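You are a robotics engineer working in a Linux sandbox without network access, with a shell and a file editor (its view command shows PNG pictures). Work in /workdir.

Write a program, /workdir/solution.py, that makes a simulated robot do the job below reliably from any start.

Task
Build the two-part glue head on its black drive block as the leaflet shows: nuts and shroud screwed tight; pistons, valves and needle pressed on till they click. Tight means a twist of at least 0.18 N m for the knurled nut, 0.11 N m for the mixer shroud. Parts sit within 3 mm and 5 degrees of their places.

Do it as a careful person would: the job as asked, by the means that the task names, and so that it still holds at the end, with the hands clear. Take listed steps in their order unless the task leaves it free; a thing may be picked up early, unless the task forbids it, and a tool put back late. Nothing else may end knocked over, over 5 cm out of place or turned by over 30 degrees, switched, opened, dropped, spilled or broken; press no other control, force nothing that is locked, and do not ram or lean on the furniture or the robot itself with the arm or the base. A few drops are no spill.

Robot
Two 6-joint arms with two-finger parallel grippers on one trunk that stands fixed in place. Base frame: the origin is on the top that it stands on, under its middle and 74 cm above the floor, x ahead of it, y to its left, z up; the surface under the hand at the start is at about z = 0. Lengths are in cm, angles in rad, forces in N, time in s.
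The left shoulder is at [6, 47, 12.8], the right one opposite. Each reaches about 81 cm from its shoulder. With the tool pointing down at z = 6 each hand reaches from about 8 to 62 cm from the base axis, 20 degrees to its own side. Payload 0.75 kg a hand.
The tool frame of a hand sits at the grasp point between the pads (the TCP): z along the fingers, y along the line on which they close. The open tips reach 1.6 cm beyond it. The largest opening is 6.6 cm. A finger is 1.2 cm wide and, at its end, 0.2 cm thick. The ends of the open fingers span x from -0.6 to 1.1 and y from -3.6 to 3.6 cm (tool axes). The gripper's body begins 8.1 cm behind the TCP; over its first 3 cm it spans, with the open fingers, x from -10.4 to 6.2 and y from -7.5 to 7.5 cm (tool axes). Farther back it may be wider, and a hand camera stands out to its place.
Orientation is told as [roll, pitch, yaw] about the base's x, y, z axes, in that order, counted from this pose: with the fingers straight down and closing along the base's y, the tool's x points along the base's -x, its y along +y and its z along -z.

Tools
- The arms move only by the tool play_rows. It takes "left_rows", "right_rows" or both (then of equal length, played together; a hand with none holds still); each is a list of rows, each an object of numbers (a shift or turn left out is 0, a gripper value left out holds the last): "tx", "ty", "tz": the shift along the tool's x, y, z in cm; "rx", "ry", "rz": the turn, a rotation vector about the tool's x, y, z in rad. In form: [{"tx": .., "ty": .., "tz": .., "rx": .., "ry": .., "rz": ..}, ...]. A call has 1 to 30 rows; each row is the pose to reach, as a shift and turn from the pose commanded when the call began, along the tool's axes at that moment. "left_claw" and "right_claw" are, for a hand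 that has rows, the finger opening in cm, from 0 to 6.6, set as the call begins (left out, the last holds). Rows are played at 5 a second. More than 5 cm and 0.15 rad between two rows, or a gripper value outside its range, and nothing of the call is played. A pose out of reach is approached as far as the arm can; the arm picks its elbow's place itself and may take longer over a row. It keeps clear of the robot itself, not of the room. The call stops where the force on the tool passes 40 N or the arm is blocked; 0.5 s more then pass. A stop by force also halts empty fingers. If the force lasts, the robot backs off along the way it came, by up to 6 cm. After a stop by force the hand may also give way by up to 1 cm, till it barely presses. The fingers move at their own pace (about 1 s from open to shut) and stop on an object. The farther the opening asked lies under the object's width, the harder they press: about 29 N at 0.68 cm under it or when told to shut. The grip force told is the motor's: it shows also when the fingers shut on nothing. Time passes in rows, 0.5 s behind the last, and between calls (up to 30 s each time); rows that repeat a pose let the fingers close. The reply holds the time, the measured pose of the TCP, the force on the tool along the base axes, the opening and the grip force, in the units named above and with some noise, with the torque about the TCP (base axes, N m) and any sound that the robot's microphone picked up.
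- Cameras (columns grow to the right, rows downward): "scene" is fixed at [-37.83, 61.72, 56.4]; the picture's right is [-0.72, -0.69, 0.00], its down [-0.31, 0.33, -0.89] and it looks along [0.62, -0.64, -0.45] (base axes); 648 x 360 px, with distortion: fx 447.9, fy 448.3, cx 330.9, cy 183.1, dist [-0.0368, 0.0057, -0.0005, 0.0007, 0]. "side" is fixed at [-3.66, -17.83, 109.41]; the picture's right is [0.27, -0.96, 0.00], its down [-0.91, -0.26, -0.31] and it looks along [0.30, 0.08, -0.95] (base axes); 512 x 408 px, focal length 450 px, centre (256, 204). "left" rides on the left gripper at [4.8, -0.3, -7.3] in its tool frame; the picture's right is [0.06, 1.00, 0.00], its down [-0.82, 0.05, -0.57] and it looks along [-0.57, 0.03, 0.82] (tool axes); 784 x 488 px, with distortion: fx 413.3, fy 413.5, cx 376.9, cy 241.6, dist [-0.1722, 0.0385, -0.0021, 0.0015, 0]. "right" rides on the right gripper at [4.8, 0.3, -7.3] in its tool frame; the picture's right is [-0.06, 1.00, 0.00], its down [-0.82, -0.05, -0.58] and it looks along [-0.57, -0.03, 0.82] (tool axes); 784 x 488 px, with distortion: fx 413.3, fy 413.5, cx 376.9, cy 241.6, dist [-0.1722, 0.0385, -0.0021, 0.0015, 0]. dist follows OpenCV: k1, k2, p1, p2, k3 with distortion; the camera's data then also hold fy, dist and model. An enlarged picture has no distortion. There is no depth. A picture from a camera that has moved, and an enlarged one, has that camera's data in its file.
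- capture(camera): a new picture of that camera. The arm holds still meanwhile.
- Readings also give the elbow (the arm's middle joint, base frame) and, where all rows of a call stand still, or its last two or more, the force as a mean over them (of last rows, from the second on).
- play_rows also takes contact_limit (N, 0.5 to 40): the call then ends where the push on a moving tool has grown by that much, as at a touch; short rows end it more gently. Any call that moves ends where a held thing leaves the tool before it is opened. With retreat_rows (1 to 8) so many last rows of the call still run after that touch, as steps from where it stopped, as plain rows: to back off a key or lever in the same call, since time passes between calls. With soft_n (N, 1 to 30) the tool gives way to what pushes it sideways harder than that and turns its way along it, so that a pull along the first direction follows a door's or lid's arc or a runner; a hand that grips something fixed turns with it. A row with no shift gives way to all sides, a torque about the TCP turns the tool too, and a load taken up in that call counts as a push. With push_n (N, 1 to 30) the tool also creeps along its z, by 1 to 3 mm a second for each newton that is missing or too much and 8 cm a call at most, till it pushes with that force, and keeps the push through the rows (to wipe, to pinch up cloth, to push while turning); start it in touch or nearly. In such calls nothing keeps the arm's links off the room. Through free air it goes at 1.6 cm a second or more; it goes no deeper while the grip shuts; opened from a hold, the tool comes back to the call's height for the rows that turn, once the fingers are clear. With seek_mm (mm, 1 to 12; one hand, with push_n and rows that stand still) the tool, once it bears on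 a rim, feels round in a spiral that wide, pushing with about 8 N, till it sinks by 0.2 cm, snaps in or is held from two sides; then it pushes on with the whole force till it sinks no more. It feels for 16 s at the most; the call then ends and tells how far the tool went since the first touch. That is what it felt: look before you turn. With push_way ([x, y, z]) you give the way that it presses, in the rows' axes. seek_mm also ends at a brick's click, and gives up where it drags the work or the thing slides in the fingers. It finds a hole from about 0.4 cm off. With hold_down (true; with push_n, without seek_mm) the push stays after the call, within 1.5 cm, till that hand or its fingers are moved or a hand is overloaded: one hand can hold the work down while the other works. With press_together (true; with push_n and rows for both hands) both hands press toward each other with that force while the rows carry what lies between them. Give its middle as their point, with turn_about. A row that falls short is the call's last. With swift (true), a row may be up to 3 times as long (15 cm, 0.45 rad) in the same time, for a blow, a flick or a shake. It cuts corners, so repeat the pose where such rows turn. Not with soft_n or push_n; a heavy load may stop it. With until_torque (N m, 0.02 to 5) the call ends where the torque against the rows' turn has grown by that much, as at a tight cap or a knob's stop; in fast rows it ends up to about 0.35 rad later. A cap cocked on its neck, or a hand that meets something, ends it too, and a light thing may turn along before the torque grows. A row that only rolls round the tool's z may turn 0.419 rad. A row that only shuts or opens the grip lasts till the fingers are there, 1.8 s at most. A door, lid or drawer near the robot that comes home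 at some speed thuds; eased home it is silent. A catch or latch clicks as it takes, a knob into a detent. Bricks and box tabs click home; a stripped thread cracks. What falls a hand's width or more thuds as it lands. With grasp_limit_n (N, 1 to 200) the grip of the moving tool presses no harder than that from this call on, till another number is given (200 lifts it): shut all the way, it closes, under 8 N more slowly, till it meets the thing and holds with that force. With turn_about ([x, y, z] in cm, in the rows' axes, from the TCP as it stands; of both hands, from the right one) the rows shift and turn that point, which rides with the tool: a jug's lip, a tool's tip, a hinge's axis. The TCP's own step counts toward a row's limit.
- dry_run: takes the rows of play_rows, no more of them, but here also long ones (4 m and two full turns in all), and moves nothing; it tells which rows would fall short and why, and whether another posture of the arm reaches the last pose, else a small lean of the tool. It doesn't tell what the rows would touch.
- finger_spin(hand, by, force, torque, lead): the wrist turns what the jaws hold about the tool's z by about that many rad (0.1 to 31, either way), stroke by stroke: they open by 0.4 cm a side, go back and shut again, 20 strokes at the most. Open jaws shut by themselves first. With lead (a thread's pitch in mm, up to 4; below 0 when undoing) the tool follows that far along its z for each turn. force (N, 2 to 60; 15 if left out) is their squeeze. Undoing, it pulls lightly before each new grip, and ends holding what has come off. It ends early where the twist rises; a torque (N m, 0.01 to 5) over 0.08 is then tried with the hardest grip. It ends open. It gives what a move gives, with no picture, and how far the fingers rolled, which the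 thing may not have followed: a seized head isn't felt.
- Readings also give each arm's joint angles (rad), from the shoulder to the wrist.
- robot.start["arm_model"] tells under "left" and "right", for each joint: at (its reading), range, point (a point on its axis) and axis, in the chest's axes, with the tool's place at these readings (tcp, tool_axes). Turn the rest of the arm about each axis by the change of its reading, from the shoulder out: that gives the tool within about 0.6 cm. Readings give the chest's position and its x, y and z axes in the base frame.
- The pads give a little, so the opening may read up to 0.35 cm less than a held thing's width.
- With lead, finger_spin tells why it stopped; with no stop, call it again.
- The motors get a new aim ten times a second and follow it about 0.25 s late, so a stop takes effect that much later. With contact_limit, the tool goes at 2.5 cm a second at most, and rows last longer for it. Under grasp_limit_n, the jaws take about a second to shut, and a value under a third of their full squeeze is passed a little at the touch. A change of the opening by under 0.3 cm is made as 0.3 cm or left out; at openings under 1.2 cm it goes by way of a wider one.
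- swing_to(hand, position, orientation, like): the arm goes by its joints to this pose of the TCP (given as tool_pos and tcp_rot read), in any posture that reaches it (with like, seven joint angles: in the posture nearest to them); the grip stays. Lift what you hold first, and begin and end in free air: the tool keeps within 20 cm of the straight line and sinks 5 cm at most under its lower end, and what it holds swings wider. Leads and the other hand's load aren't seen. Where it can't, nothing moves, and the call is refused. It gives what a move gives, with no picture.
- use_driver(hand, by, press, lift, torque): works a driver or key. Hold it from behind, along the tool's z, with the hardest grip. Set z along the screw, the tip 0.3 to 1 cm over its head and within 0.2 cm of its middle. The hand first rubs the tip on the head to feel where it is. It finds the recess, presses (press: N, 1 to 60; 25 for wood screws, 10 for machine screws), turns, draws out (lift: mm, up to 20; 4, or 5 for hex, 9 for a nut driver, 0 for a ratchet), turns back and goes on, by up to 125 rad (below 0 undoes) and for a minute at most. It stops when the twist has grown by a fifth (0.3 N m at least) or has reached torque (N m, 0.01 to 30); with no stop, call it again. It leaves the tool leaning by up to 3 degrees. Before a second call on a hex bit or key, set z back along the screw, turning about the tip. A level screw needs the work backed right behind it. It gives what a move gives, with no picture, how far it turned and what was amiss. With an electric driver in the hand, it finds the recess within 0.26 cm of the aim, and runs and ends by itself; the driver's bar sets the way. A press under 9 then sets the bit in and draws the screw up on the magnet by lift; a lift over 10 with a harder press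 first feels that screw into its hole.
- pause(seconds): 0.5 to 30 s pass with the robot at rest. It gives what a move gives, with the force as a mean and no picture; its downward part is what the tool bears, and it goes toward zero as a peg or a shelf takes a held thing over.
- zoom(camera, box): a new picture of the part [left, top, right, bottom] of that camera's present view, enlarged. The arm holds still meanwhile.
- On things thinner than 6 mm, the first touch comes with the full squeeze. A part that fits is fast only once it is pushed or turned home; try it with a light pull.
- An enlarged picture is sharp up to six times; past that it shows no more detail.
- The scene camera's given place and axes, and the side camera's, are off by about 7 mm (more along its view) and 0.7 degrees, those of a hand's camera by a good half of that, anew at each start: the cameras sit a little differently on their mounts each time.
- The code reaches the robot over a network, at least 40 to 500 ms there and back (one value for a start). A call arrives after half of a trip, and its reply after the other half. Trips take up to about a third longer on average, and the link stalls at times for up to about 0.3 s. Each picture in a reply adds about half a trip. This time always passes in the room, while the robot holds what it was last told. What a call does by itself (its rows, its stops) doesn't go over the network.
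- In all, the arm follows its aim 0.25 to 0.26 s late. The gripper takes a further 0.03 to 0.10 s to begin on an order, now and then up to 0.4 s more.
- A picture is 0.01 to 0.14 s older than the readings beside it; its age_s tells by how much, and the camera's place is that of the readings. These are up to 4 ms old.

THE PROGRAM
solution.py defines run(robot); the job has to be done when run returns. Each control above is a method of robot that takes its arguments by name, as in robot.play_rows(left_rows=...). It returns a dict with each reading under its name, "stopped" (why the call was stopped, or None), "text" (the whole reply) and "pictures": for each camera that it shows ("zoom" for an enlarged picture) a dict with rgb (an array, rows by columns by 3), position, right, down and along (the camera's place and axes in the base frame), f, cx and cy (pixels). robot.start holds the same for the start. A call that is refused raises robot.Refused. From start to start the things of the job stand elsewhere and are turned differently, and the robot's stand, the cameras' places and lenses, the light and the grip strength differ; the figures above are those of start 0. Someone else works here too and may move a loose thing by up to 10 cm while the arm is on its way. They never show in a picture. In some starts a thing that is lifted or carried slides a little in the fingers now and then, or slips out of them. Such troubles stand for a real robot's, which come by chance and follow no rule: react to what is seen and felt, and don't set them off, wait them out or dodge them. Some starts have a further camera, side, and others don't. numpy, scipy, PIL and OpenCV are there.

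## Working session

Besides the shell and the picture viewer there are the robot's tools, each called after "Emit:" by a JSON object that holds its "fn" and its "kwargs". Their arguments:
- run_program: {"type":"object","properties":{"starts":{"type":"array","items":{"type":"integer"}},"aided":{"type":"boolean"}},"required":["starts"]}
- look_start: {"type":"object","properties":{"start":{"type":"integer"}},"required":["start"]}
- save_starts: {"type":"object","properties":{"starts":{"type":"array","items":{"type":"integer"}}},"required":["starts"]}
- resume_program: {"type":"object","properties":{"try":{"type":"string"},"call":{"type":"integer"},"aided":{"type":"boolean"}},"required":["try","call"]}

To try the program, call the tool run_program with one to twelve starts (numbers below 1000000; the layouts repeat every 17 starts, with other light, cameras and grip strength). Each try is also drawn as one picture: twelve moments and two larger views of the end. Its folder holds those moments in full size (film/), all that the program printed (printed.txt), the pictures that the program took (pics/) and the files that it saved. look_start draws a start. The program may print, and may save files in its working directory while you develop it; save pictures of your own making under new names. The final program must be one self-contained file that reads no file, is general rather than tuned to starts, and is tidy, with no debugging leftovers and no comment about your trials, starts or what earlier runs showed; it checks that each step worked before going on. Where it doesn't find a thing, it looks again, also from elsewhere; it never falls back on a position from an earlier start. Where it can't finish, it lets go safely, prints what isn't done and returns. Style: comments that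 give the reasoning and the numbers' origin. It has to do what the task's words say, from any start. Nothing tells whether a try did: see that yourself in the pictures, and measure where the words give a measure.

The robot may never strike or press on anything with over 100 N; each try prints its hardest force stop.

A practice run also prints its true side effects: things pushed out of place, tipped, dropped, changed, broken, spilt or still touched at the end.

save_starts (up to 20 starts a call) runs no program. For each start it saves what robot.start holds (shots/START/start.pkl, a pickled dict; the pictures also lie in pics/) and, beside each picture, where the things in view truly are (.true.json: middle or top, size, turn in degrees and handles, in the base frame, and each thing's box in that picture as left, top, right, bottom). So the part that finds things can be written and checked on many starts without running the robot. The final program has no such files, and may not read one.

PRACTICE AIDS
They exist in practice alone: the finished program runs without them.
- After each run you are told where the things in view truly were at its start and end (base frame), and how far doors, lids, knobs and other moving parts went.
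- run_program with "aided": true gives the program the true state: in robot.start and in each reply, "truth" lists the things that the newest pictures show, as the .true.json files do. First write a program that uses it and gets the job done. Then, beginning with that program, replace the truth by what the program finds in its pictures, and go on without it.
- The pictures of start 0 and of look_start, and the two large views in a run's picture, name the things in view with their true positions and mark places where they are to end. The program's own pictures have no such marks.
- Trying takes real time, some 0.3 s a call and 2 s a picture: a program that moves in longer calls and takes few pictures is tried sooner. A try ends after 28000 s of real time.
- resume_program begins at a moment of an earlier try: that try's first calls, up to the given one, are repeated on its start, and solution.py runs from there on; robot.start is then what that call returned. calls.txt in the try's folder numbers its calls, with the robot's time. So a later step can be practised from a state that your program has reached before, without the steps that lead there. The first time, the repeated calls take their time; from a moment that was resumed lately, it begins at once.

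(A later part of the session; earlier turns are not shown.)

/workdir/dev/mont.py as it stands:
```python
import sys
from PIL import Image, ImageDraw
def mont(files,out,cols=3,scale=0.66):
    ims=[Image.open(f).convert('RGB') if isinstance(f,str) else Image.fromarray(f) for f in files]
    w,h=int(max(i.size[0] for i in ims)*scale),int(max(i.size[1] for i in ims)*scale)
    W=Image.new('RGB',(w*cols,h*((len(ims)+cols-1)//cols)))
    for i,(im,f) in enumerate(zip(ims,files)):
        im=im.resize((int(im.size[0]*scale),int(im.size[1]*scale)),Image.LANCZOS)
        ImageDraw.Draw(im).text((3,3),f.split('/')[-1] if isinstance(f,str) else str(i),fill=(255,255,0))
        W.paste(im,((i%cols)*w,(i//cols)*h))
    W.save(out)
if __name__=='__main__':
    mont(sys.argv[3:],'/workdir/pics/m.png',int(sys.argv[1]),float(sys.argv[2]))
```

```bash
cd /workdir; cat src/30_things.py src/40_grasps.py
```

```text
# ---------------------------------------------------------------- the things
# Sizes were measured from close pictures.  Each part has its origin under its middle and its z axis
# pointing up as it is built in.  The block and the manifold have their long side along y.

class Kind:
    """A shape, made of lathed bodies (x, y, [(radius, z), ...]) and boxes (half x, half y, z0, z1)."""

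    def __init__(self, name, lathes=(), boxes=(), hold=None, width=None, lying=None):
        self.name, self.boxes = name, boxes
        # On its side: the height of its middle, and how far its top end points down.
        self.lying_height, self.slant = lying or ((width or 0) / 2, 0.)
        self.lathes = [(np.array([x, y, 0.]), np.array(profile, float)) for x, y, profile in lathes]
        self.hold, self.width = hold, width   # height at which the fingers take it, and its width there
        # For collisions everything is a prism: centre, half sizes, radius of its upright edges.
        self.prisms = [([0, 0, (z0 + z1) / 2], [hx, hy, (z1 - z0) / 2], 0) for hx, hy, z0, z1 in boxes]
        for centre, profile in self.lathes:
            for (r0, z0), (r1, z1) in zip(profile, profile[1:]):
                if z1 - z0 > .25:
                    r = max(r0, r1)
                    self.prisms.append((centre + Z * (z0 + z1) / 2, [r, r, (z1 - z0) / 2], r))
        self.foot = 2 * max(self.prisms[0][1][:2])
        self.height = max(centre[2] + half[2] for centre, half, _ in self.prisms)

    def balls(self):
        """Balls (x, y, z, radius) that roughly fill it, for while it is carried."""
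        balls = []
        for centre, half, _ in self.prisms:
            r = min(half[:2])
            for y in np.linspace(r - half[1], half[1] - r, 1 + int(2 * (half[1] - r) / 1.5)):
                for z in np.linspace(-1, 1, 3) * max(half[2] - .7 * r, 0):
                    balls.append([centre[0], centre[1] + y, centre[2] + z, min(r, half[2] + .3 * r)])
        return np.unique(balls, axis=0)


def turned(name, profile, **more):
    return Kind(name, [(0, 0, profile)], **more)


def barrel(name, r):
    return turned(name, [(r - .06, 0), (r, .06), (r, 4.94), (r - .06, 5)], hold=3.5, width=2 * r)


def piston(name, r):
    return turned(name, [(r, 0), (r, 1.62), (r - .18, 1.8)], hold=1., width=2 * r)


TIE_ROD = [(.6, 3.4), (.6, 8.4), (.4, 8.4), (.4, 9.9), (.3, 9.9), (.3, 11.5), (.2, 11.6)]
BLOCK = Kind('drive block',
             [(0, 6.4, TIE_ROD), (0, -6.4, TIE_ROD),
              (0, 2.1, [(.75, 3.4), (.75, 4.6), (.35, 4.6), (.35, 5.48), (.23, 5.6)]),
              (0, -2.1, [(.65, 3.4), (.65, 4.6), (.25, 4.6), (.25, 5.48), (.13, 5.6)])],
             [(4.25, 9.47, 0, .8), (2.5, 7.6, .8, 3.4)])
LARGE_PISTON, SMALL_PISTON = piston('large piston', 1.36), piston('small piston', .96)
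RESIN_BARREL, HARDENER_BARREL = barrel('resin barrel', 1.8), barrel('hardener barrel', 1.4)
MANIFOLD = Kind('manifold', [(0, 0, [(1.28, 2.5), (1.28, 4.23), (.89, 4.23), (.89, 5.06), (.4, 5.06), (.4, 5.85), (.25, 6)])],
                [(2, 7.6, .5, 2.5)], hold=1.5, width=4.)
NUT = turned('knurled nut', [(.74, 0), (.74, .88), (1.25, .88), (1.25, 2.06)], hold=1.5, width=2.5, lying=(1.05, -.5))
VALVE = turned('check valve', [(.6, 0), (.68, .08), (.68, 1.85), (.75, 1.85), (.75, 2.8), (.7, 2.86)], hold=2.3, width=1.5, lying=(.73, -.038))
MIXER = turned('mixer tube', [(.86, 0), (.86, 1.02), (.52, 1.64), (.52, 5.8), (.27, 5.8), (.27, 6.7)], hold=3.6, width=1.04, lying=(.7, .071))
SHROUD = turned('mixer shroud', [(1.34, 0), (1.34, 2.4), (1.06, 2.4), (1.06, 5.6)], hold=3.9, width=2.12, lying=(1.3, .087))
NEEDLE = turned('dosing needle', [(.6, 0), (.6, 1.29), (.2, 1.74), (.04, 1.74), (.04, 2.7)], hold=.75, width=1.2)
PARTS = (LARGE_PISTON, SMALL_PISTON, RESIN_BARREL, HARDENER_BARREL, MANIFOLD, NUT, VALVE, MIXER, SHROUD, NEEDLE)
PEG_BOARD = Kind('peg board', boxes=[(2.8, 8.5, 0, .75)])
# The leaflet's frame lies in its sheet: origin in the middle of its lower edge, z up the slope.
LEAFLET, LEAFLET_SLOPE = Kind('leaflet', boxes=[(.3, 21, 0, 32.3)]), .61
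# The robot keeps 1 cm off its own post by itself; the column leans backwards.
POST = turned('post', [(5.9, 0), (5.9, 5.6), (3.6, 5.6), (3.6, 14)])


class Thing:
    def __init__(self, kind, where, margin=.25):
        self.kind, self.pose = kind, where
        self.margin = margin   # how far off its place may be, sideways

    @property
    def middle(self):
        return carry(self.pose, Z * self.kind.height / 2)


# ---------------------------------------------------------------- keeping clear

def finger_balls():
    """One shut finger as balls.  Rows: z, its two edges in x, its inner and outer face in y."""
    sections = np.array([[1.5, -.35, .85, 0, .2], [.6, -.6, 1.1, .08, .42], [-.5, -.9, 1.3, .2, .8],
                         [-2, -1.5, 1.7, .35, 1.4], [-4, -2.3, 2.3, .55, 2.2], [-7, -2.8, 2.8, .7, 2.7]])[::-1]
    balls = []
    for z in (1.5, 1., .5, 0, -.6, -1.3, -2.2, -3.3, -4.6, -6.2):
        x0, x1, inner, outer = (np.interp(z, sections[:, 0], column) for column in sections.T[1:])
        r = (outer - inner) / 2
        balls += [[x, inner + r, z, r] for x in np.linspace(x0 + r, x1 - r, 3)]
    return np.array(balls)


FINGER = finger_balls()
# The rail of the fingers, the camera on +x, the housing on -x and the wrist, each with 0.4 cm to spare.
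HAND_BODY = np.array([[x, y, -9.3, 2.2] for x in (-1, .6) for y in np.linspace(-6.1, 6.1, 6)]
                     + [[4.9, 0, -8.3, 1.7], [3.2, 0, -10.5, 2], [-8.4, 0, -12, 3.7], [-4.4, 0, -12.5, 3.7],
                        [0, 0, -13, 4], [0, 0, -17, 4], [0, 0, -20.5, 4]])


class Room:
    """What the arms have to keep clear of: the table and a list of things."""

    def __init__(self, things):
        self.solids = [(inverse(thing.pose @ pose(centre)), np.array(half) - [r, r, 0], r, thing.margin,
                        carry(thing.pose, centre), np.linalg.norm(half))
                       for thing in things for centre, half, r in thing.kind.prisms]

    def distance(self, points, beyond=5.):
        """Distance of points from the nearest thing, exact up to `beyond`."""
        flat = points.reshape(-1, 3).astype(np.float32)
        nearest = np.full(len(flat), beyond, np.float32)
        for to_local, half, r, margin, centre, size in self.solids:
            reach = size + margin + beyond
            near = np.flatnonzero(np.abs(flat[:, 2] - centre[2]) < reach)
            near = near[np.abs(flat[near, 1] - centre[1]) < reach]
            out = np.abs(carry(to_local, flat[near])) - half
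            side = np.hypot(np.maximum(out[:, 0], 0), np.maximum(out[:, 1], 0)) - r - margin
            side += np.minimum(out[:, :2].max(1), 0)
            away = np.hypot(np.maximum(side, 0), np.maximum(out[:, 2], 0)) + np.minimum(np.maximum(side, out[:, 2]), 0)
            nearest[near] = np.minimum(nearest[near], away)
        return nearest.reshape(points.shape[:-1])

    def clearance(self, arm, postures, opening, load=None):
        """For each posture, the least room round hand, forearm and the balls of a load; 3 at most."""
        balls = np.concatenate([FINGER, FINGER * [1, -1, 1, 1], HAND_BODY] + [load] * (load is not None))
        spread = np.r_[np.repeat([.5, -.5], len(FINGER)), np.zeros(len(balls) - 2 * len(FINGER))]
        elbow, wrist, T = arm.chain.links(np.atleast_2d(postures) + arm.offsets)
        hand = carry(T, balls[:, :3]) + spread[:, None] * (T[:, :3, 1] * np.reshape(opening, (-1, 1)))[:, None]
        forearm = wrist[:, None] + np.linspace(.15, .9, 5)[:, None] * (elbow - wrist)[:, None]
        points, radii = np.concatenate([hand, forearm], 1), np.r_[balls[:, 3], [4] * 5]
        return np.minimum((np.minimum(self.distance(points, 7.), points[..., 2]) - radii).min(1), 3)

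    def route(self, arm, goal, opening, load=None):
        """A joint path from where the arm stands to the goal, by way of a lazily checked road map."""
        ends = np.array([arm.q, goal])
        at_ends, tight = arm.tool(ends), self.clearance(arm, ends, opening, load)
        random = np.random.default_rng(0)

        def passable(a, b):
            q = np.linspace(a, b, 3 + int(np.abs(b - a) @ JOINT_LEVERS / 1.2))
            # The arm cuts corners by up to 2 cm at speed; only near the ends may there be less room.
            from_ends = np.linalg.norm(arm.tool(q)[:, None, :3, 3] - at_ends[:, :3, 3], axis=2)
            return (self.clearance(arm, q, opening, load) > np.minimum(tight - .25 + .2 * from_ends, 2.2).min(1)).all()

        if passable(*ends):
            return [goal]
        above = arm.solve(np.array([shifted(T, Z * up) for T in at_ends for up in (2, 5, 9, 14)]))
        nodes = np.r_[ends, above[joint_room(above) > 0]]
        blocked, checked = {(0, 1)}, set()
        for spread in (0, .15, .3, .5):
            if spread:
                near = nodes[random.integers(min(len(nodes), 10), size=(2, 70))]
                more = near[0] + random.random((70, 1)) ** 2 * (near[1] - near[0]) + random.normal(0, spread, (70, 6))
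                more = np.clip(more - [0, spread, 0, 0, 0, 0], JOINT_LOW, JOINT_HIGH)
                nodes = np.r_[nodes, more[self.clearance(arm, more, opening, load) > 2.4][:25]]
            length = np.linalg.norm((nodes[:, None] - nodes) * JOINT_LEVERS, axis=2) + 4
            for _ in range(150):
                for i, j in blocked:
                    length[i, j] = length[j, i] = 0
                before = dijkstra(length, indices=1, return_predecessors=True)[1]
                path = [0]
                while before[path[-1]] >= 0:
                    path.append(before[path[-1]])
                if path[-1] != 1:
                    break
                for leg in zip(path, path[1:]):
                    if leg not in checked and not passable(*nodes[list(leg)]):
                        blocked.add(leg)
                        break
                    checked.add(leg)
                else:
                    return list(nodes[path[1:]])
        raise Trouble('no free way for the arm')


JOINT_LEVERS = np.array([45., 45, 40, 18, 20, 9])   # cm that the hand sweeps per rad of each joint
# ---------------------------------------------------------------- choosing grasps
# The fingers close across a part's axis, and the hand may lean against that axis by any angle.  A
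# lying part is taken with a slanted hand, which is slanted the other way once the part is upright.

LEANS = np.radians([0, 12, 24, 35, 45, 55, 68, 90, 112, 125, 140, 180,
                    -12, -24, -35, -45, -55, -68, -90, -112, -125, -140])
SPARE = .7   # the least by which the fingers open wider than the part


class Grasp:
    """A way to hold a part: the tool's pose in the part's frame, and what speaks against it."""

    def __init__(self, frame, hold, pinch, width, cost, makeshift=False):
        R = frame @ TOOL_DOWN
        self.pose = pose(Z * hold - R @ pinch, R)
        self.width, self.cost, self.makeshift = width, cost, makeshift


def proper_grasps(kind):
    """The grasps in which a part can be built in."""
    if kind is MANIFOLD:   # by its sides, or from anywhere by its round boss
        holds = ([(heading, kind.hold, kind.width, 0) for heading in (np.pi / 2, -np.pi / 2)]
                 + [(heading, 3.5, 2.56, 1.5) for heading in np.arange(0, 6.28, np.pi / 6)])
    else:
        holds = [(0, kind.hold, kind.width, 0)]
    # The part's axis passes through the middle of the pads, or nearer their tips if it lies low.
    # With a positive lean the camera is above the hand at the seat, and sees more.
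    return [Grasp(about(2, heading) @ about(1, lean), hold, [across, 0, along], width,
                  cost + more + abs(np.sin(lean)) + .4 * (lean < 0))
            for heading, hold, width, cost in holds for across, along, more in ((.2, .9, 0), (.3, 1.2, .5))
            for lean in LEANS if kind is not MANIFOLD or abs(lean) < 1]


def makeshift_grasps(arms, room, kind, where):
    """Grasps that only take a lying part out of a tight corner: off its middle, askew or by its ends.

    They are found by drawing many at random, and again near the best of those.
    """
    random = np.random.default_rng(0)
    first, last = (.4, .9) if kind is NEEDLE else (.5, kind.height - .4)
    by_ends = kind is not NEEDLE and kind.height + SPARE < OPEN

    def grasp(draw):
        hold, skew, lean, across, along, side, way = draw
        hold, skew, width = first + hold * (last - first), skew - .5, max(kind.width, kind.foot)
        if by_ends and way > .7:
            hold, skew, width = kind.height / 2, skew / 2 + np.pi / 2, kind.height
        frame = about(0, skew) @ about(1, (.6 + 1.95 * lean) * (1 if side > .5 else -1))
        askew = min(abs(skew), abs(skew - np.pi / 2))
        return Grasp(frame, hold, [.65 * across - .05, 0, 1 + .35 * along], width + 1.6 * askew, 1 + 2 * askew, True)

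    draws = random.random((400, 7))
    for spread in .15, .08, .04, 0:
        grasps = [grasp(draw) for draw in draws]
        costs = Station(arms, room, grasps, kind, where, least=-3).costs.min(0) + [g.cost for g in grasps]
        best = np.argsort(costs)[:15]
        draws = np.r_[draws[best], np.clip(np.repeat(draws[best], 12, 0) + random.normal(0, spread, (180, 7)), 0, 1)]
    return [grasps[i] for i in best]


def is_lying(where):
    return abs(where[2, 2]) < .7


def rolls_of(kind, where, step):
    """The poses of a part that look the same, as far as a grasp can make use of them, and their costs."""
    if kind is MANIFOLD:
        angles = costs = np.zeros(1)
    elif is_lying(where):   # the fingers have to close nearly level
        slopes = np.tile([0, .15, -.15, .3, -.3], 2)
        angles, costs = np.arctan2(where[2, 1], where[2, 0]) + np.repeat([0, np.pi], 5) + slopes, 3 * np.abs(slopes)
    else:
        angles = np.arange(0, 6.28, step)
        costs = 0 * angles
    return where @ pose(rotation=about(2, angles)), costs


def reach_costs(arm, room, tools, openings, rise, least):
    """What speaks against coming straight down to each tool pose from `rise` above; inf if it can't be done."""
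    costs = np.full(len(tools), np.inf)
    good = np.flatnonzero(tools[:, 2, 2] < -.3)
    q = arm.solve(np.array([shifted(tools[good], Z * up) for up in np.linspace(0, rise, 3)]))
    joints = joint_room(q).min(0)
    fine = (joints > 0) & (np.nan_to_num(np.abs(np.diff(q, axis=0))).max((0, 2), initial=0) < .6)
    if fine.any():
        good, q, joints = good[fine], q[:, fine], joints[fine]
        clear = np.min([room.clearance(arm, level, openings[good]) for level in q], axis=0)
        # Near the stretched arm and the straight wrist, small steps of the tool are large ones of the joints.
        awkward = (np.maximum(1 - joints / .06, 0) + np.maximum(1 - q[0, :, 2], 0) * 2
                   + np.maximum(.6 - q[0, :, 4], 0) * 2 + np.abs(q[0, :, 3]) * .15 + np.abs(q[0, :, 5]) * .05)
        tight = .5 / (np.maximum(clear, 0) + .15) - 40 * np.minimum(clear, 0)
        costs[good] = np.where(clear > least, awkward + tight, np.inf)
    return costs


class Station:
    """A pose at which a part is taken or left.  For each arm and grasp: its cost, and how the part is rolled.

    A clearance just under nothing only eats into the margins, and is let pass as a last resort.
    """

    def __init__(self, arms, room, grasps, kind, where, rise=0., step=.2, least=-.15):
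        self.pose = where
        # High enough for the fingertips to clear the part's highest point.
        self.rise = max(rise, 2.2 + max(where[2, 2] * (end - kind.hold) for end in (0, kind.height))
                        + kind.width / 2 * is_lying(where))
        rolls, slopes = rolls_of(kind, where, step)
        usable = [i for i, grasp in enumerate(grasps) if is_lying(where) or not grasp.makeshift]
        tools = np.concatenate([rolls @ grasps[i].pose for i in usable])
        openings = np.repeat([grasps[i].width + SPARE for i in usable], len(rolls))
        costs = np.full((len(arms), len(grasps), len(rolls)), np.inf)
        costs[:, usable] = np.reshape([reach_costs(arm, room, tools, openings, self.rise, least) for arm in arms],
                                      (len(arms), -1, len(rolls))) + slopes
        self.costs, self.rolled = costs.min(2), rolls[costs.argmin(2)]


def resting(kind, place, heading, lying):
    """The pose of a part that stands or lies on the table with its middle over a place."""
    if not lying:
        return pose([*place, 0], about(2, heading))
    R = about(2, heading) @ about(1, np.pi / 2 + kind.slant)
    return pose(np.r_[place, kind.lying_height] - R[:, 2] * kind.height / 2, R)


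def stopovers(room, kind, lying):
    """Free places on the table at which a part can change hands or be taken anew."""
    grid = np.array([[x, y, .6] for x in np.arange(13, 40., 1.5) for y in np.arange(-39, 39.1, 1.5)])
    size = 7.6 if kind is MANIFOLD else max(kind.height * lying, kind.width) / 2
    spare = room.distance(grid, 14.) - size
    best = {np.argmax(np.minimum(spare, 6) - .2 * np.linalg.norm(grid[:, :2] - wish, axis=1))
            for wish in ([24, 15], [24, -15], [31, 0], [24, 30], [24, -30])}
    return [resting(kind, grid[i, :2], heading, lying) for i in best if spare[i] > 1.5
            for heading in (np.arange(0, 6.28, np.pi / 3) if lying or kind is MANIFOLD else [0])]


class Carry:
    """The first leg of the cheapest way that takes a part from where it is to its seat.

    Setting it down on the way costs as much as a quite awkward grasp, and more if it is laid down, as
    it may roll.  If the seat isn't ready yet, `later` is the room as it will be by then, and the part
    only goes to a stopover.
    """

    def __init__(self, arms, room, kind, where, seat, rise, later=None):
        grasps = proper_grasps(kind)
        start = Station(arms, room, grasps, kind, where)
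        if is_lying(where) and kind is not MANIFOLD and start.costs.min() > 4:
            grasps += makeshift_grasps(arms, room, kind, where)
            start = Station(arms, room, grasps, kind, where)
        stations, tolls = [start, Station(arms, later or room, grasps, kind, seat, rise)], [0, 0]
        for lying, toll in (None, 0), (False, 4.), (True, 6.):
            if lying is not None and not (lying and kind is MANIFOLD):
                more = [Station(arms, later or room, grasps, kind, place, step=.4)
                        for place in stopovers(later or room, kind, lying)]
                stations, tolls = stations + more, tolls + [toll] * len(more)
            costs = np.array([station.costs for station in stations])
            legs = (costs[:, None] + costs + [grasp.cost for grasp in grasps]).reshape(len(costs), len(costs), -1)
            lengths = legs.min(2) + np.array(tolls)
            lengths[:, 0] = np.inf
            totals = lengths[0] + dijkstra(lengths.T, indices=1)
            if later:
                totals[1] = np.inf
            to = totals.argmin()
            if totals[to] < 7 + toll or np.isinf(start.costs).all():
                break
        arm, grasp = np.unravel_index(legs[0, to].argmin(), start.costs.shape)
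        self.cost, self.arm, self.grasp, self.to_seat = totals[to], arms[arm], grasps[grasp], to == 1
        self.start, self.goal = start.rolled[arm, grasp], stations[to].rolled[arm, grasp]
        self.lift, self.rise, self.start_cost = start.rise, stations[to].rise, start.costs.min()
        self.c = start.costs[arm, grasp], stations[to].costs[arm, grasp]  # DEV
```

```bash
cd /workdir; cat exp/common.py exp/e5.py; cat dev/vis0.py dev/blockfit.py
```

```text
import sys,time,traceback; sys.path.insert(0,'/workdir/dev')
from dl import Log
np.set_printoptions(precision=2,suppress=True,linewidth=200)
OFF={'left':[.0265,-.0087,.0104,-.0388,-.0507,-.0236],'right':[.0039,.0025,.0067,-.0021,-.0178,.0143]}
B=np.array([24.5,7,0])
def down(p,yaw,lean=0): return pose(p,about(2,yaw)@about(1,lean)@TOOL_DOWN)
def extra(r):
    return ' | '.join(l for l in r['text'].split('\n') if 'joints allow' not in l and not any(l.startswith(k) for k in ('left_','right_','chest','clock','truth')))[:400]
def show(a,t,goal=None):
    T=a.tool(); print(len(a.robot.log)-1,t,T[:3,3] if goal is None else T[:3,3]-goal[:3,3],'F',a.force,'op',a.opening,extra(a.reply),flush=True)
def seen(a,name,near):
    if type(a.robot.r).__name__=="Mock": return dict(centre=near,tilt=0,yaw=0)
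    t=[o for o in a.robot.capture(camera=a.side)['truth'] if o['name']==name]; t.sort(key=lambda o:np.linalg.norm(np.array(o['centre'])-near))
    if not t or np.linalg.norm(np.array(t[0]['centre'])-near)>4:
        t=[o for o in a.robot.capture(camera='scene')['truth'] if o['name']==name]; t.sort(key=lambda o:np.linalg.norm(np.array(o['centre'])-near))
    return t[0] if t else dict(centre=near,tilt=-1,yaw=0)
def mkarms(robot):
    L=Log(robot); A=[Arm(L,h) for h in OFF]
    for a in A: a.offsets=np.array(OFF[a.side])
    return L,A
def lie(o,ax): return pose(o,aligning(Z,ax))
def world1():
    fixed=[Thing(BLOCK,pose(B)),Thing(POST,pose()),Thing(PEG_BOARD,pose([35,-14.5,0])),Thing(LEAFLET,pose([54.3,7.5,0],about(2,-.07))@pose([-9.65,0,0],about(1,LEAFLET_SLOPE)),1.)]
    S=[(LARGE_PISTON,pose([37.3,3.2,0]),2.1,4.6,1),(SMALL_PISTON,pose([21.5,-24.3,0]),-2.1,4.6,1),(RESIN_BARREL,pose([24.3,27.1,0]),2.1,3.4,3),(HARDENER_BARREL,pose([27.6,-9.9,0]),-2.1,3.4,3),
       (MANIFOLD,pose([36.1,24.6,0],about(2,np.radians(-29))),0,7.9,3.2),(NUT,pose([13.5,18.4,0]),6.4,10.4,1.2),(NUT,pose([13.3,-29,0]),-6.4,10.4,1.2),
       (VALVE,lie([9.35,3.38,.67],[-.23,-.97,.04]),2.9,9.4,1),(VALVE,lie([38.32,-29.16,.71],[-.57,.82,.01]),-2.9,9.4,1),(MIXER,pose([16.4,.7,0]),0,12.96,.94),
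       (SHROUD,lie([23.91,-15.11,1.61],[-.76,.64,-.09]),0,12.13,7.6),(NEEDLE,lie([37.97,8.98,.6],[1,0,0]),0,18.8,.9)]
    return fixed,[(Thing(k,T),pose(B+[0,y,z]),e) for k,T,y,z,e in S]
def travel(a,things,T,opening,load=None):
    if not a.follow(Room(things).route(a,a.solve(T),max(opening,a.opening) if load is None else a.opening,load),claw=opening if load is None else None): raise Trouble('stopped '+extra(a.reply))
def park(a,things):
    T=down([30,-42*a.chain.mirror,28],0)
    if np.linalg.norm(a.tool()[:3,3]-T[:3,3])>8: travel(a,things,T,a.claw)
def widest(a,room,T,w):
    o=np.minimum(w+np.array([.7,1.2,2.]),OPEN); c=room.clearance(a,np.tile(a.solve(T),(3,1)),o); return o[np.argmax(np.minimum(c,(o-w)/2)+1e-3*o)]
def fetch(A,things,p,seat,entry):
    """returns arm, tool pose at the seat"""
    rest=[t for t in things if t is not p]; room=Room(rest); k=p.kind
    while 1:
        c=Carry(A,room,k,p.pose,seat,entry+1.3); a=c.arm; park(A[a is A[0]],things); T=c.start@c.grasp.pose; op=widest(a,room,T,c.grasp.width)
        travel(a,things,shifted(T,Z*c.lift),op); a.robot.capture(camera=a.side); a.creep(T,.1); a.grip(0,5); show(a,'gripped %s %s lean %.0f'%(k.name,a.side,np.degrees(np.arccos(-c.grasp.pose[2,2]))),T)
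        a.slide(shifted(T,Z*c.lift),2); b=k.balls(); load=np.c_[carry(inverse(c.grasp.pose),b[:,:3]),b[:,3]]; G=c.goal@c.grasp.pose; h=entry+1.3 if c.to_seat else 2
        travel(a,rest,shifted(G,Z*h),0,load); C=carry(c.goal,Z*k.height/2); o=seen(a,k.name,C+Z*h); fix=C-carry(G@inverse(a.tool()),np.array(o['centre'])); print('  fix',fix,'tilt',o['tilt'],'yaw',o['yaw'])
        G=shifted(G,fix); a.op=widest(a,room,G,c.grasp.width); a.rise=c.rise; a.pin=carry(inverse(c.grasp.pose),Z*k.hold); p.pose=c.goal
        if c.to_seat: return a,G
        a.creep(G,.1); leave(a,p); o=a.last; p.pose=shifted(p.pose,(np.array(o['centre'])-p.middle)*[1,1,0])
def enter(a,G,depth,off=0*X):
    n=len(a.robot.log); a.creep(shifted(G,Z*(depth+.1)+off),.04,a.pin); show(a,'entry(%d)'%(len(a.robot.log)-n),G)
    a.follow(a.line(shifted(G,off),.38),.4,free=False); show(a,'down',G)
def push(a,G,forces):
    for F in forces:
        a.press(F,G,a.pin); show(a,F,G)
        if 'heard' in a.reply['text']: break
def leave(a,p):
    a.relax(); a.grip(a.op,3); a.slide(shifted(a.tool(),Z*a.rise),2); o=a.last=seen(a,p.kind.name,p.middle); print('  end',p.kind.name,np.array(o['centre'])-p.middle,o['tilt'],o['yaw'],flush=True)
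def tw(a): return 'tq %.3f lag %.3f'%(a.torque@a.tool()[:3,2],(gap(a.aim,a.aim_for(a.q))[3:]@a.tool()[:3,2])*10.4)
def screw(a,things,p,z,lean,top):
    w=p.kind.width; g=a.chain.mirror; T=pose(p.pose[:3,3]+Z*z,about(1,lean)@TOOL_DOWN)@pose([0,0,-1.]); q=a.solve(T); q[5]=-2.75*g; T=a.tool(q)
    travel(a,things,shifted(T,Z*(p.kind.height-z+2.5)),w+1); a.creep(T,.06); show(a,'at',T)
    for j in range(12):
        ok=a.roll(5.5,0,5,until_torque=.07,grasp_limit_n=14); o=seen(a,p.kind.name,p.middle)
        print(len(a.robot.log)-1,'fwd',tw(a),'q6 %.2f'%a.q[5],a.tool()[:3,3]-T[:3,3],a.opening,o['centre'][2],o['yaw'],o['tilt'],extra(a.reply)[:150],flush=True)
        if not ok: break
        a.roll(-2.75-g*a.q[5],w+1,3)
    a.relax(); show(a,'relaxed',T); a.roll(-1.5-g*a.q[5],w+1,3,grasp_limit_n=200); a.roll(.1); print('free',tw(a),a.tool()[:3,3]-T[:3,3]); a.grip(0,4)
    for j in range(8):
        a.roll(.06); o=seen(a,p.kind.name,p.middle); print(' ',tw(a),'q6 %.3f'%a.q[5],a.tool()[:3,3]-T[:3,3],o['yaw'],extra(a.reply),flush=True)
        if abs(a.torque@a.tool()[:3,2])>top: break
    a.op=w+1; a.rise=p.kind.height-z+2.5; leave(a,p)
def run(robot):
    L,A=mkarms(robot); fixed,todo=world1(); things=fixed+[t[0] for t in todo]
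    for p,seat,_ in todo[:6]: p.pose=seat
    try:
        for p,seat,entry in todo[6:]:
            a,G=fetch(A,things,p,seat,entry); k=p.kind
            if k is NUT:
                enter(a,shifted(G,Z*.6),.6); leave(a,p); screw(a,things,p,1.7,.15,.3)
            elif k is VALVE:
                a.creep(shifted(G,Z*1.1),.04,a.pin); show(a,'entry',G); a.robot.capture(camera=a.side); a.follow(a.line(shifted(G,Z*.4),.38),.4,free=False); show(a,'down',G); push(a,G,(4,8,12,16,20,26)); leave(a,p)
            elif k is MIXER: enter(a,G,entry); push(a,G,(4,8,14)); leave(a,p)
            elif k is SHROUD: enter(a,shifted(G,Z*.8),entry-.8); push(a,G,(3,)); leave(a,p); screw(a,things,p,3.7,0,.2)
            else: enter(a,shifted(G,Z*.3),entry-.3); a.robot.capture(camera=a.side); push(a,G,(4,8,12,16,20)); leave(a,p)
        park(a,things)
    except Exception: traceback.print_exc(file=sys.stdout)
    finally: L.save()
"""first parametric edge fitter, used to measure shapes"""
import numpy as np, cv2, json
from PIL import Image
from dl import rv, lg
class View:
    def __init__(s,pic):
        s.rgb=np.asarray(pic['rgb']); s.img=cv2.GaussianBlur(s.rgb.astype(np.float32),(0,0),0.7)
        s.f=np.array([pic['f'],pic.get('fy',pic['f'])]); s.c=np.array([pic['cx'],pic['cy']])
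        s.d=pic.get('dist'); R=np.array([pic['right'],pic['down'],pic['along']],float).T
        u,_,v=np.linalg.svd(R); s.R=u@v; s.t=np.array(pic['position'],float); s.H,s.W=s.rgb.shape[:2]
        s.mask=np.ones((s.H,s.W),bool)
    def px(s,X):
        z=np.maximum(X[:,2],0.5); x=X[:,0]/z; y=X[:,1]/z
        if s.d is not None:
            k1,k2,p1,p2,_=s.d; r=x*x+y*y; g=1+k1*r+k2*r*r
            x,y=x*g+2*p1*x*y+p2*(r+2*x*x), y*g+p1*(r+2*y*y)+2*p2*x*y
        return np.c_[x,y]*s.f+s.c
def load(base):
    P=json.load(open(base+'.json')); P['rgb']=np.array(Image.open(base+'.png').convert('RGB')); v=View(P); v.name=base; return v
def lathe_edges(prof,c,xy=(0,0),n=None,crease=()):
    """prof: (r,z) bottom to top. returns P,T,ok"""
    prof=np.array(prof,float); o=np.array([xy[0],xy[1],0.]); c=c-o
    rho=np.hypot(c[0],c[1]); ph=np.arctan2(c[1],c[0]); Ps=[];Ts=[];oks=[]
    pr=np.vstack([[0,prof[0,1]],prof,[0,prof[-1,1]]]); d=np.diff(pr,axis=0); nr=np.c_[d[:,1],-d[:,0]]
    a=np.linspace(0,2*np.pi,32,endpoint=False); e=np.c_[np.cos(a),np.sin(a),0*a]
    for i,(r,z) in enumerate(prof):
        P=e*r+[0,0,z]; v=c-P; vr=(v*e).sum(1)
        f0=vr*nr[i,0]+v[:,2]*nr[i,1]>0; f1=vr*nr[i+1,0]+v[:,2]*nr[i+1,1]>0
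        convex=d[i,0]*d[i+1,1]-d[i,1]*d[i+1,0]>1e-9
        ok=((f0!=f1)&convex)|((f0&f1)&(i in crease))
        Ps.append(P);Ts.append(np.c_[-e[:,1],e[:,0],0*a]);oks.append(ok)
    for (r0,z0),(r1,z1) in zip(prof[:-1],prof[1:]):
        m=10; u=(np.arange(m)+.5)/m; dz=z1-z0
        k=(r0+(r1-r0)*(c[2]-z0)/(dz if abs(dz)>1e-3 else 1e-3))/rho
        for sg in(1,-1):
            b=ph+sg*np.arccos(np.clip(k,-1,1)); E=np.array([np.cos(b),np.sin(b),0])
            A=E*r0+[0,0,z0];B=E*r1+[0,0,z1]
            Ps.append(A+u[:,None]*(B-A));Ts.append(np.tile(B-A+[0,0,1e-9],(m,1)));oks.append(np.full(m,abs(k)<1 and dz>0.25)&((np.arange(m)%2==0)|(dz>1.2)))
    return np.vstack(Ps)+o,np.vstack(Ts),np.concatenate(oks)
def lathe_hides(prof,c,P,xy=(0,0),eps=0.03):
    prof=np.array(prof,float); o=np.array([xy[0],xy[1],0.]); c=c-o; D=P-o-c; out=np.zeros(len(P),bool)
    dd=D[:,0]**2+D[:,1]**2+1e-9; tc=-(c[0]*D[:,0]+c[1]*D[:,1])/dd; dz=np.where(abs(D[:,2])<1e-6,1e-6,D[:,2])
    for (r0,z0),(r1,z1) in zip(prof[:-1],prof[1:]):
        if z1-z0<0.05: continue
        ta=(z0+.01-c[2])/dz; tb=(z1-.01-c[2])/dz; lo=np.maximum(np.minimum(ta,tb),0); hi=np.minimum(np.maximum(ta,tb),1)
        for t in(lo,hi,np.clip(tc,lo,hi)):
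            X=c+t[:,None]*D
            out|=(lo<hi)&(np.hypot(X[:,0],X[:,1])<r0+(r1-r0)*(X[:,2]-z0)/(z1-z0)-eps)
    return out
def box_edges(hx,hy,z0,z1,ch,c,bottom=False):
    Ps=[];Ts=[];oks=[]
    for ax,sg in((0,1),(0,-1),(1,1),(1,-1)):
        h,w=(hx,hy) if ax==0 else (hy,hx); m=40 if ax==0 else 16; u=np.linspace(-1,1,m)*(w-0.5)
        n=np.zeros(3);n[ax]=sg;t=np.zeros(3);t[1-ax]=1;Z=np.array([0,0,1.])
        top=n*(h-ch)+Z*z1; low=n*h+Z*(z1-ch); ft=c[2]>z1; fc=(c-top)@(n+Z)>0; fs=(c-low)@n>0
        for A,ok in((top,ft and not fc),(low,fc),(n*h+Z*z0,fs and bottom)):
            Ps.append(A+u[:,None]*t);Ts.append(np.tile(t,(m,1)));oks.append(np.full(m,ok))
    return np.vstack(Ps),np.vstack(Ts),np.concatenate(oks)
def box_hides(hx,hy,z0,z1,c,P,eps=0.12):
    lo=np.array([-hx+eps,-hy+eps,z0]);hi=np.array([hx-eps,hy-eps,z1-eps]);D=P-c;D=np.where(abs(D)<1e-9,1e-9,D)
    a=(lo-c)/D;b=(hi-c)/D
    return np.maximum(np.minimum(a,b).max(1),0)<np.minimum(np.maximum(a,b).min(1),1)
def square_edges(C,U,V,c):
    C,U,V=map(lambda x:np.array(x,float),(C,U,V)); u=np.linspace(-.7,.7,5)[:,None]; n=np.cross(U,V); n/=np.linalg.norm(n)
    P=np.vstack([C+U+u*V,C-U+u*V,C+V+u*U,C-V+u*U]); T=np.vstack([np.tile(V,(10,1)),np.tile(U,(10,1))])
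    return P,T,np.full(20,(c-C)@n>0.25*np.linalg.norm(c-C))
def ring_edges(C,r,c,n=16):
    a=np.linspace(0,2*np.pi,n,endpoint=False)
    return np.c_[np.cos(a),np.sin(a),0*a]*r+C,np.c_[-np.sin(a),np.cos(a),0*a],np.full(n,c[2]>C[2])
def cat(E): return [np.concatenate([e[i] for e in E]) for i in range(3)]
def search(v,p,n,K):
    s=np.arange(-K-1,K+2,dtype=np.float32); t=np.c_[-n[:,1],n[:,0]]; prof=0
    for o in(-1.5,0,1.5):
        m=(p+o*t)[:,None,:]+s[None,:,None]*n[:,None,:]
        prof=prof+cv2.remap(v.img,m.astype(np.float32),None,cv2.INTER_LINEAR,borderMode=cv2.BORDER_REPLICATE)/3
    g=np.linalg.norm(prof[:,2:]-prof[:,:-2],axis=2); mean=prof.mean((1,2))[:,None]
    a,b,c=g[:,:-2],g[:,1:-1],g[:,2:]; pk=(b>a)&(b>=c)
    off=s[2:-2]+np.clip(.5*(a-c)/np.minimum(a-2*b+c,-1e-6),-.5,.5)
    w=b/(mean+40); w=pk*w*w/(w*w+.15**2)
    return off,w
def measure(v,R,t,P,T,ok,K):
    X=P@R.T+t; p=v.px(X); T=T/np.linalg.norm(T,axis=1)[:,None]; d=v.px(X+0.01*T@R.T)-p
    n=np.c_[d[:,1],-d[:,0]]/(np.linalg.norm(d,axis=1)[:,None]+1e-12)
    ok=ok&(X[:,2]>2)&(p[:,0]>3)&(p[:,0]<v.W-4)&(p[:,1]>3)&(p[:,1]<v.H-4)&(np.hypot(X[:,0],X[:,1])<1.6*X[:,2])
    i=np.flatnonzero(ok); i=i[v.mask[p[i,1].astype(int),p[i,0].astype(int)]]
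    if len(i)==0: return i,p[i],n[i],np.zeros((0,1)),np.zeros((0,1))
    off,w=search(v,p[i],n[i],K)
    return i,p[i],n[i],off,w
def soft(off,w,sig):
    k=w*np.exp(-.5*(off/sig)**2); S=k.sum(1)
    return (k*off).sum(1)/(S+1e-9), S/(S+0.1)
def draw(v,p,q=None,k=1,im=None):
    if im is None: im=cv2.resize(v.rgb,None,fx=k,fy=k,interpolation=cv2.INTER_CUBIC)
    for j,x in enumerate(p):
        cv2.circle(im,tuple(np.round((x*k+(k-1)/2)*8).astype(int)),8,(255,0,255) if q is not None and q[j]<.4 else (255,255,0),-1,cv2.LINE_AA,3)
    return im
import sys,glob,pickle; sys.path.insert(0,'/workdir/dev')
from vis0 import *
from dl import *
from mont import mont
np.set_printoptions(precision=2,suppress=True,linewidth=160)
D0=dict(px=4.2,py=9.5,pz=.8,pc=.1,kx=2.5,ky=7.6,kz=3.2,kc=.15,ty=6.4,tr=.6,hz=8.3,t2=.4,t2z=10.2,t3=.3,tz=11.65,ay=2.1,by=2.1,ar=.7,br=.6,qz=4.5,a2=.4,b2=.3,rz=5.45,sx=3.4,sy=8.7,sr=.45,sz=1.,ly=2.1,lz=2.0,lh=.7)
def block(d,c):
    Ls=[]
    for g in(1,-1): Ls.append(([(d['tr'],d['kz']),(d['tr'],d['hz']),(d['t2'],d['hz']),(d['t2'],d['t2z']),(d['t3'],d['t2z']),(d['t3'],d['tz']-.1),(d['t3']-.1,d['tz'])],(0,g*d['ty']),(0,1)))
    for y,r,r2 in((d['ay'],d['ar'],d['a2']),(-d['by'],d['br'],d['b2'])): Ls.append(([(r,d['kz']),(r,d['qz']),(r2,d['qz']),(r2,d['rz']-.12),(r2-.12,d['rz'])],(0,y),(1,)))
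    E=[lathe_edges(p,c,xy,crease=cr) for p,xy,cr in Ls]
    E+=[box_edges(d['px'],d['py'],0,d['pz'],d['pc'],c),box_edges(d['kx'],d['ky'],d['pz'],d['kz'],d['kc'],c,True)]
    for g in(1,-1):
        E.append(square_edges([-d['kx'],g*d['ly'],d['lz']],[0,0,d['lh']],[0,d['lh'],0],c))
        for k in(1,-1): E.append(ring_edges(np.array([k*d['sx'],g*d['sy'],d['sz']]),d['sr']*.5,c,8))
    P,T,ok=cat(E)
    return P,T,ok,Ls
def blockvis(d,c):
    P,T,ok,Ls=block(d,c)
    for p,xy,_ in Ls: ok&=~lathe_hides(p,c,P,xy)
    ok&=~box_hides(d['kx'],d['ky'],0,d['kz'],c,P)
    return P,T,ok
def fingermask(v):
    m=np.ones((v.H,v.W),np.uint8)
    if v.d is not None and v.W==784:
        cv2.fillPoly(m,[np.array([[0,235],[235,150],[250,205],[150,488],[0,488]]),np.array([[784,265],[505,150],[490,205],[600,488],[784,488]])],0)
    v.mask=m>0
def fitpose(v,R,t,model,sigs):
    for sig in sigs:
        P,T,ok=model(-R.T@t); i,p,n,off,w=measure(v,R,t,P,T,ok,int(3*sig+3)); X=P[i]@R.T+t; c0=X.mean(0); r=np.zeros(len(i)); x=np.zeros(6)
        J=np.stack([((v.px(X+1e-3*(np.eye(3)[k] if k<3 else np.cross(np.eye(3)[k-3],X-c0)))-p)*n).sum(1)*1e3 for k in range(6)],1)
        for it in range(4):
            e,q=soft(off-(J@x)[:,None],w,sig)
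            x+=np.linalg.solve(J.T@(J*q[:,None])+np.diag([1,1,1,100,100,100])*sig**2*.3,J.T@(q*e))
        R=rv(x[3:])@R; t=rv(x[3:])@(t-c0)+c0+x[:3]
    return R,t,q.mean(),p,q
if __name__=='__main__':
    fs=[f[:-4] for f in sorted(glob.glob('runs/005_start1/pics/*.png')) if '/000' not in f]
    B=np.array([25,8,0.]); out=[];ims=[]
    for f in fs:
        v=load(f); fingermask(v); R=v.R.T; t=R@(B-v.t); best=None
        g=cv2.GaussianBlur(v.img,(0,0),2.5); gm=np.sqrt((cv2.Sobel(g,-1,1,0)**2+cv2.Sobel(g,-1,0,1)**2).sum(2)); gm=gm/(gm+60)
        P,T,ok=blockvis(D0,-R.T@t); P=P[ok]; c=[]
        for dx in np.arange(-3.5,3.6,.25):
            for dy in np.arange(-3.5,3.6,.25):
                for a in (-.08,-.04,0,.04,.08):
                    p=v.px((P@Rz(a).T+[dx,dy,0])@R.T+t).astype(int); k=(p[:,0]>=0)&(p[:,0]<v.W)&(p[:,1]>=0)&(p[:,1]<v.H); p=p[k]
                    c.append((((gm[p[:,1],p[:,0]]-.25)*v.mask[p[:,1],p[:,0]]).sum(),dx,dy,a))
        c.sort(reverse=True)
        for _,dx,dy,a in c[:60:5]:
            r=fitpose(v,R@Rz(a),t+R@[dx,dy,0],lambda c:blockvis(D0,c),(6,5,4,3,2,1.5,1,1))
            if best is None or r[4].sum()>best[4].sum(): best=r
        R2,t2,q,p,qq=best; Rw=R2.T; tw=B-R2.T@t2
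        print(f[-9:],round(q,2),len(p),tw-v.t,np.degrees(lg(Rw@v.R.T)))
        out.append((f,R2,t2,q)); ims.append(draw(v,p,qq))
    pickle.dump(out,open('dev/poses005.pkl','wb')); mont(ims[:12:2]+ims[11::3],'pics/m.png',3,.66)
```

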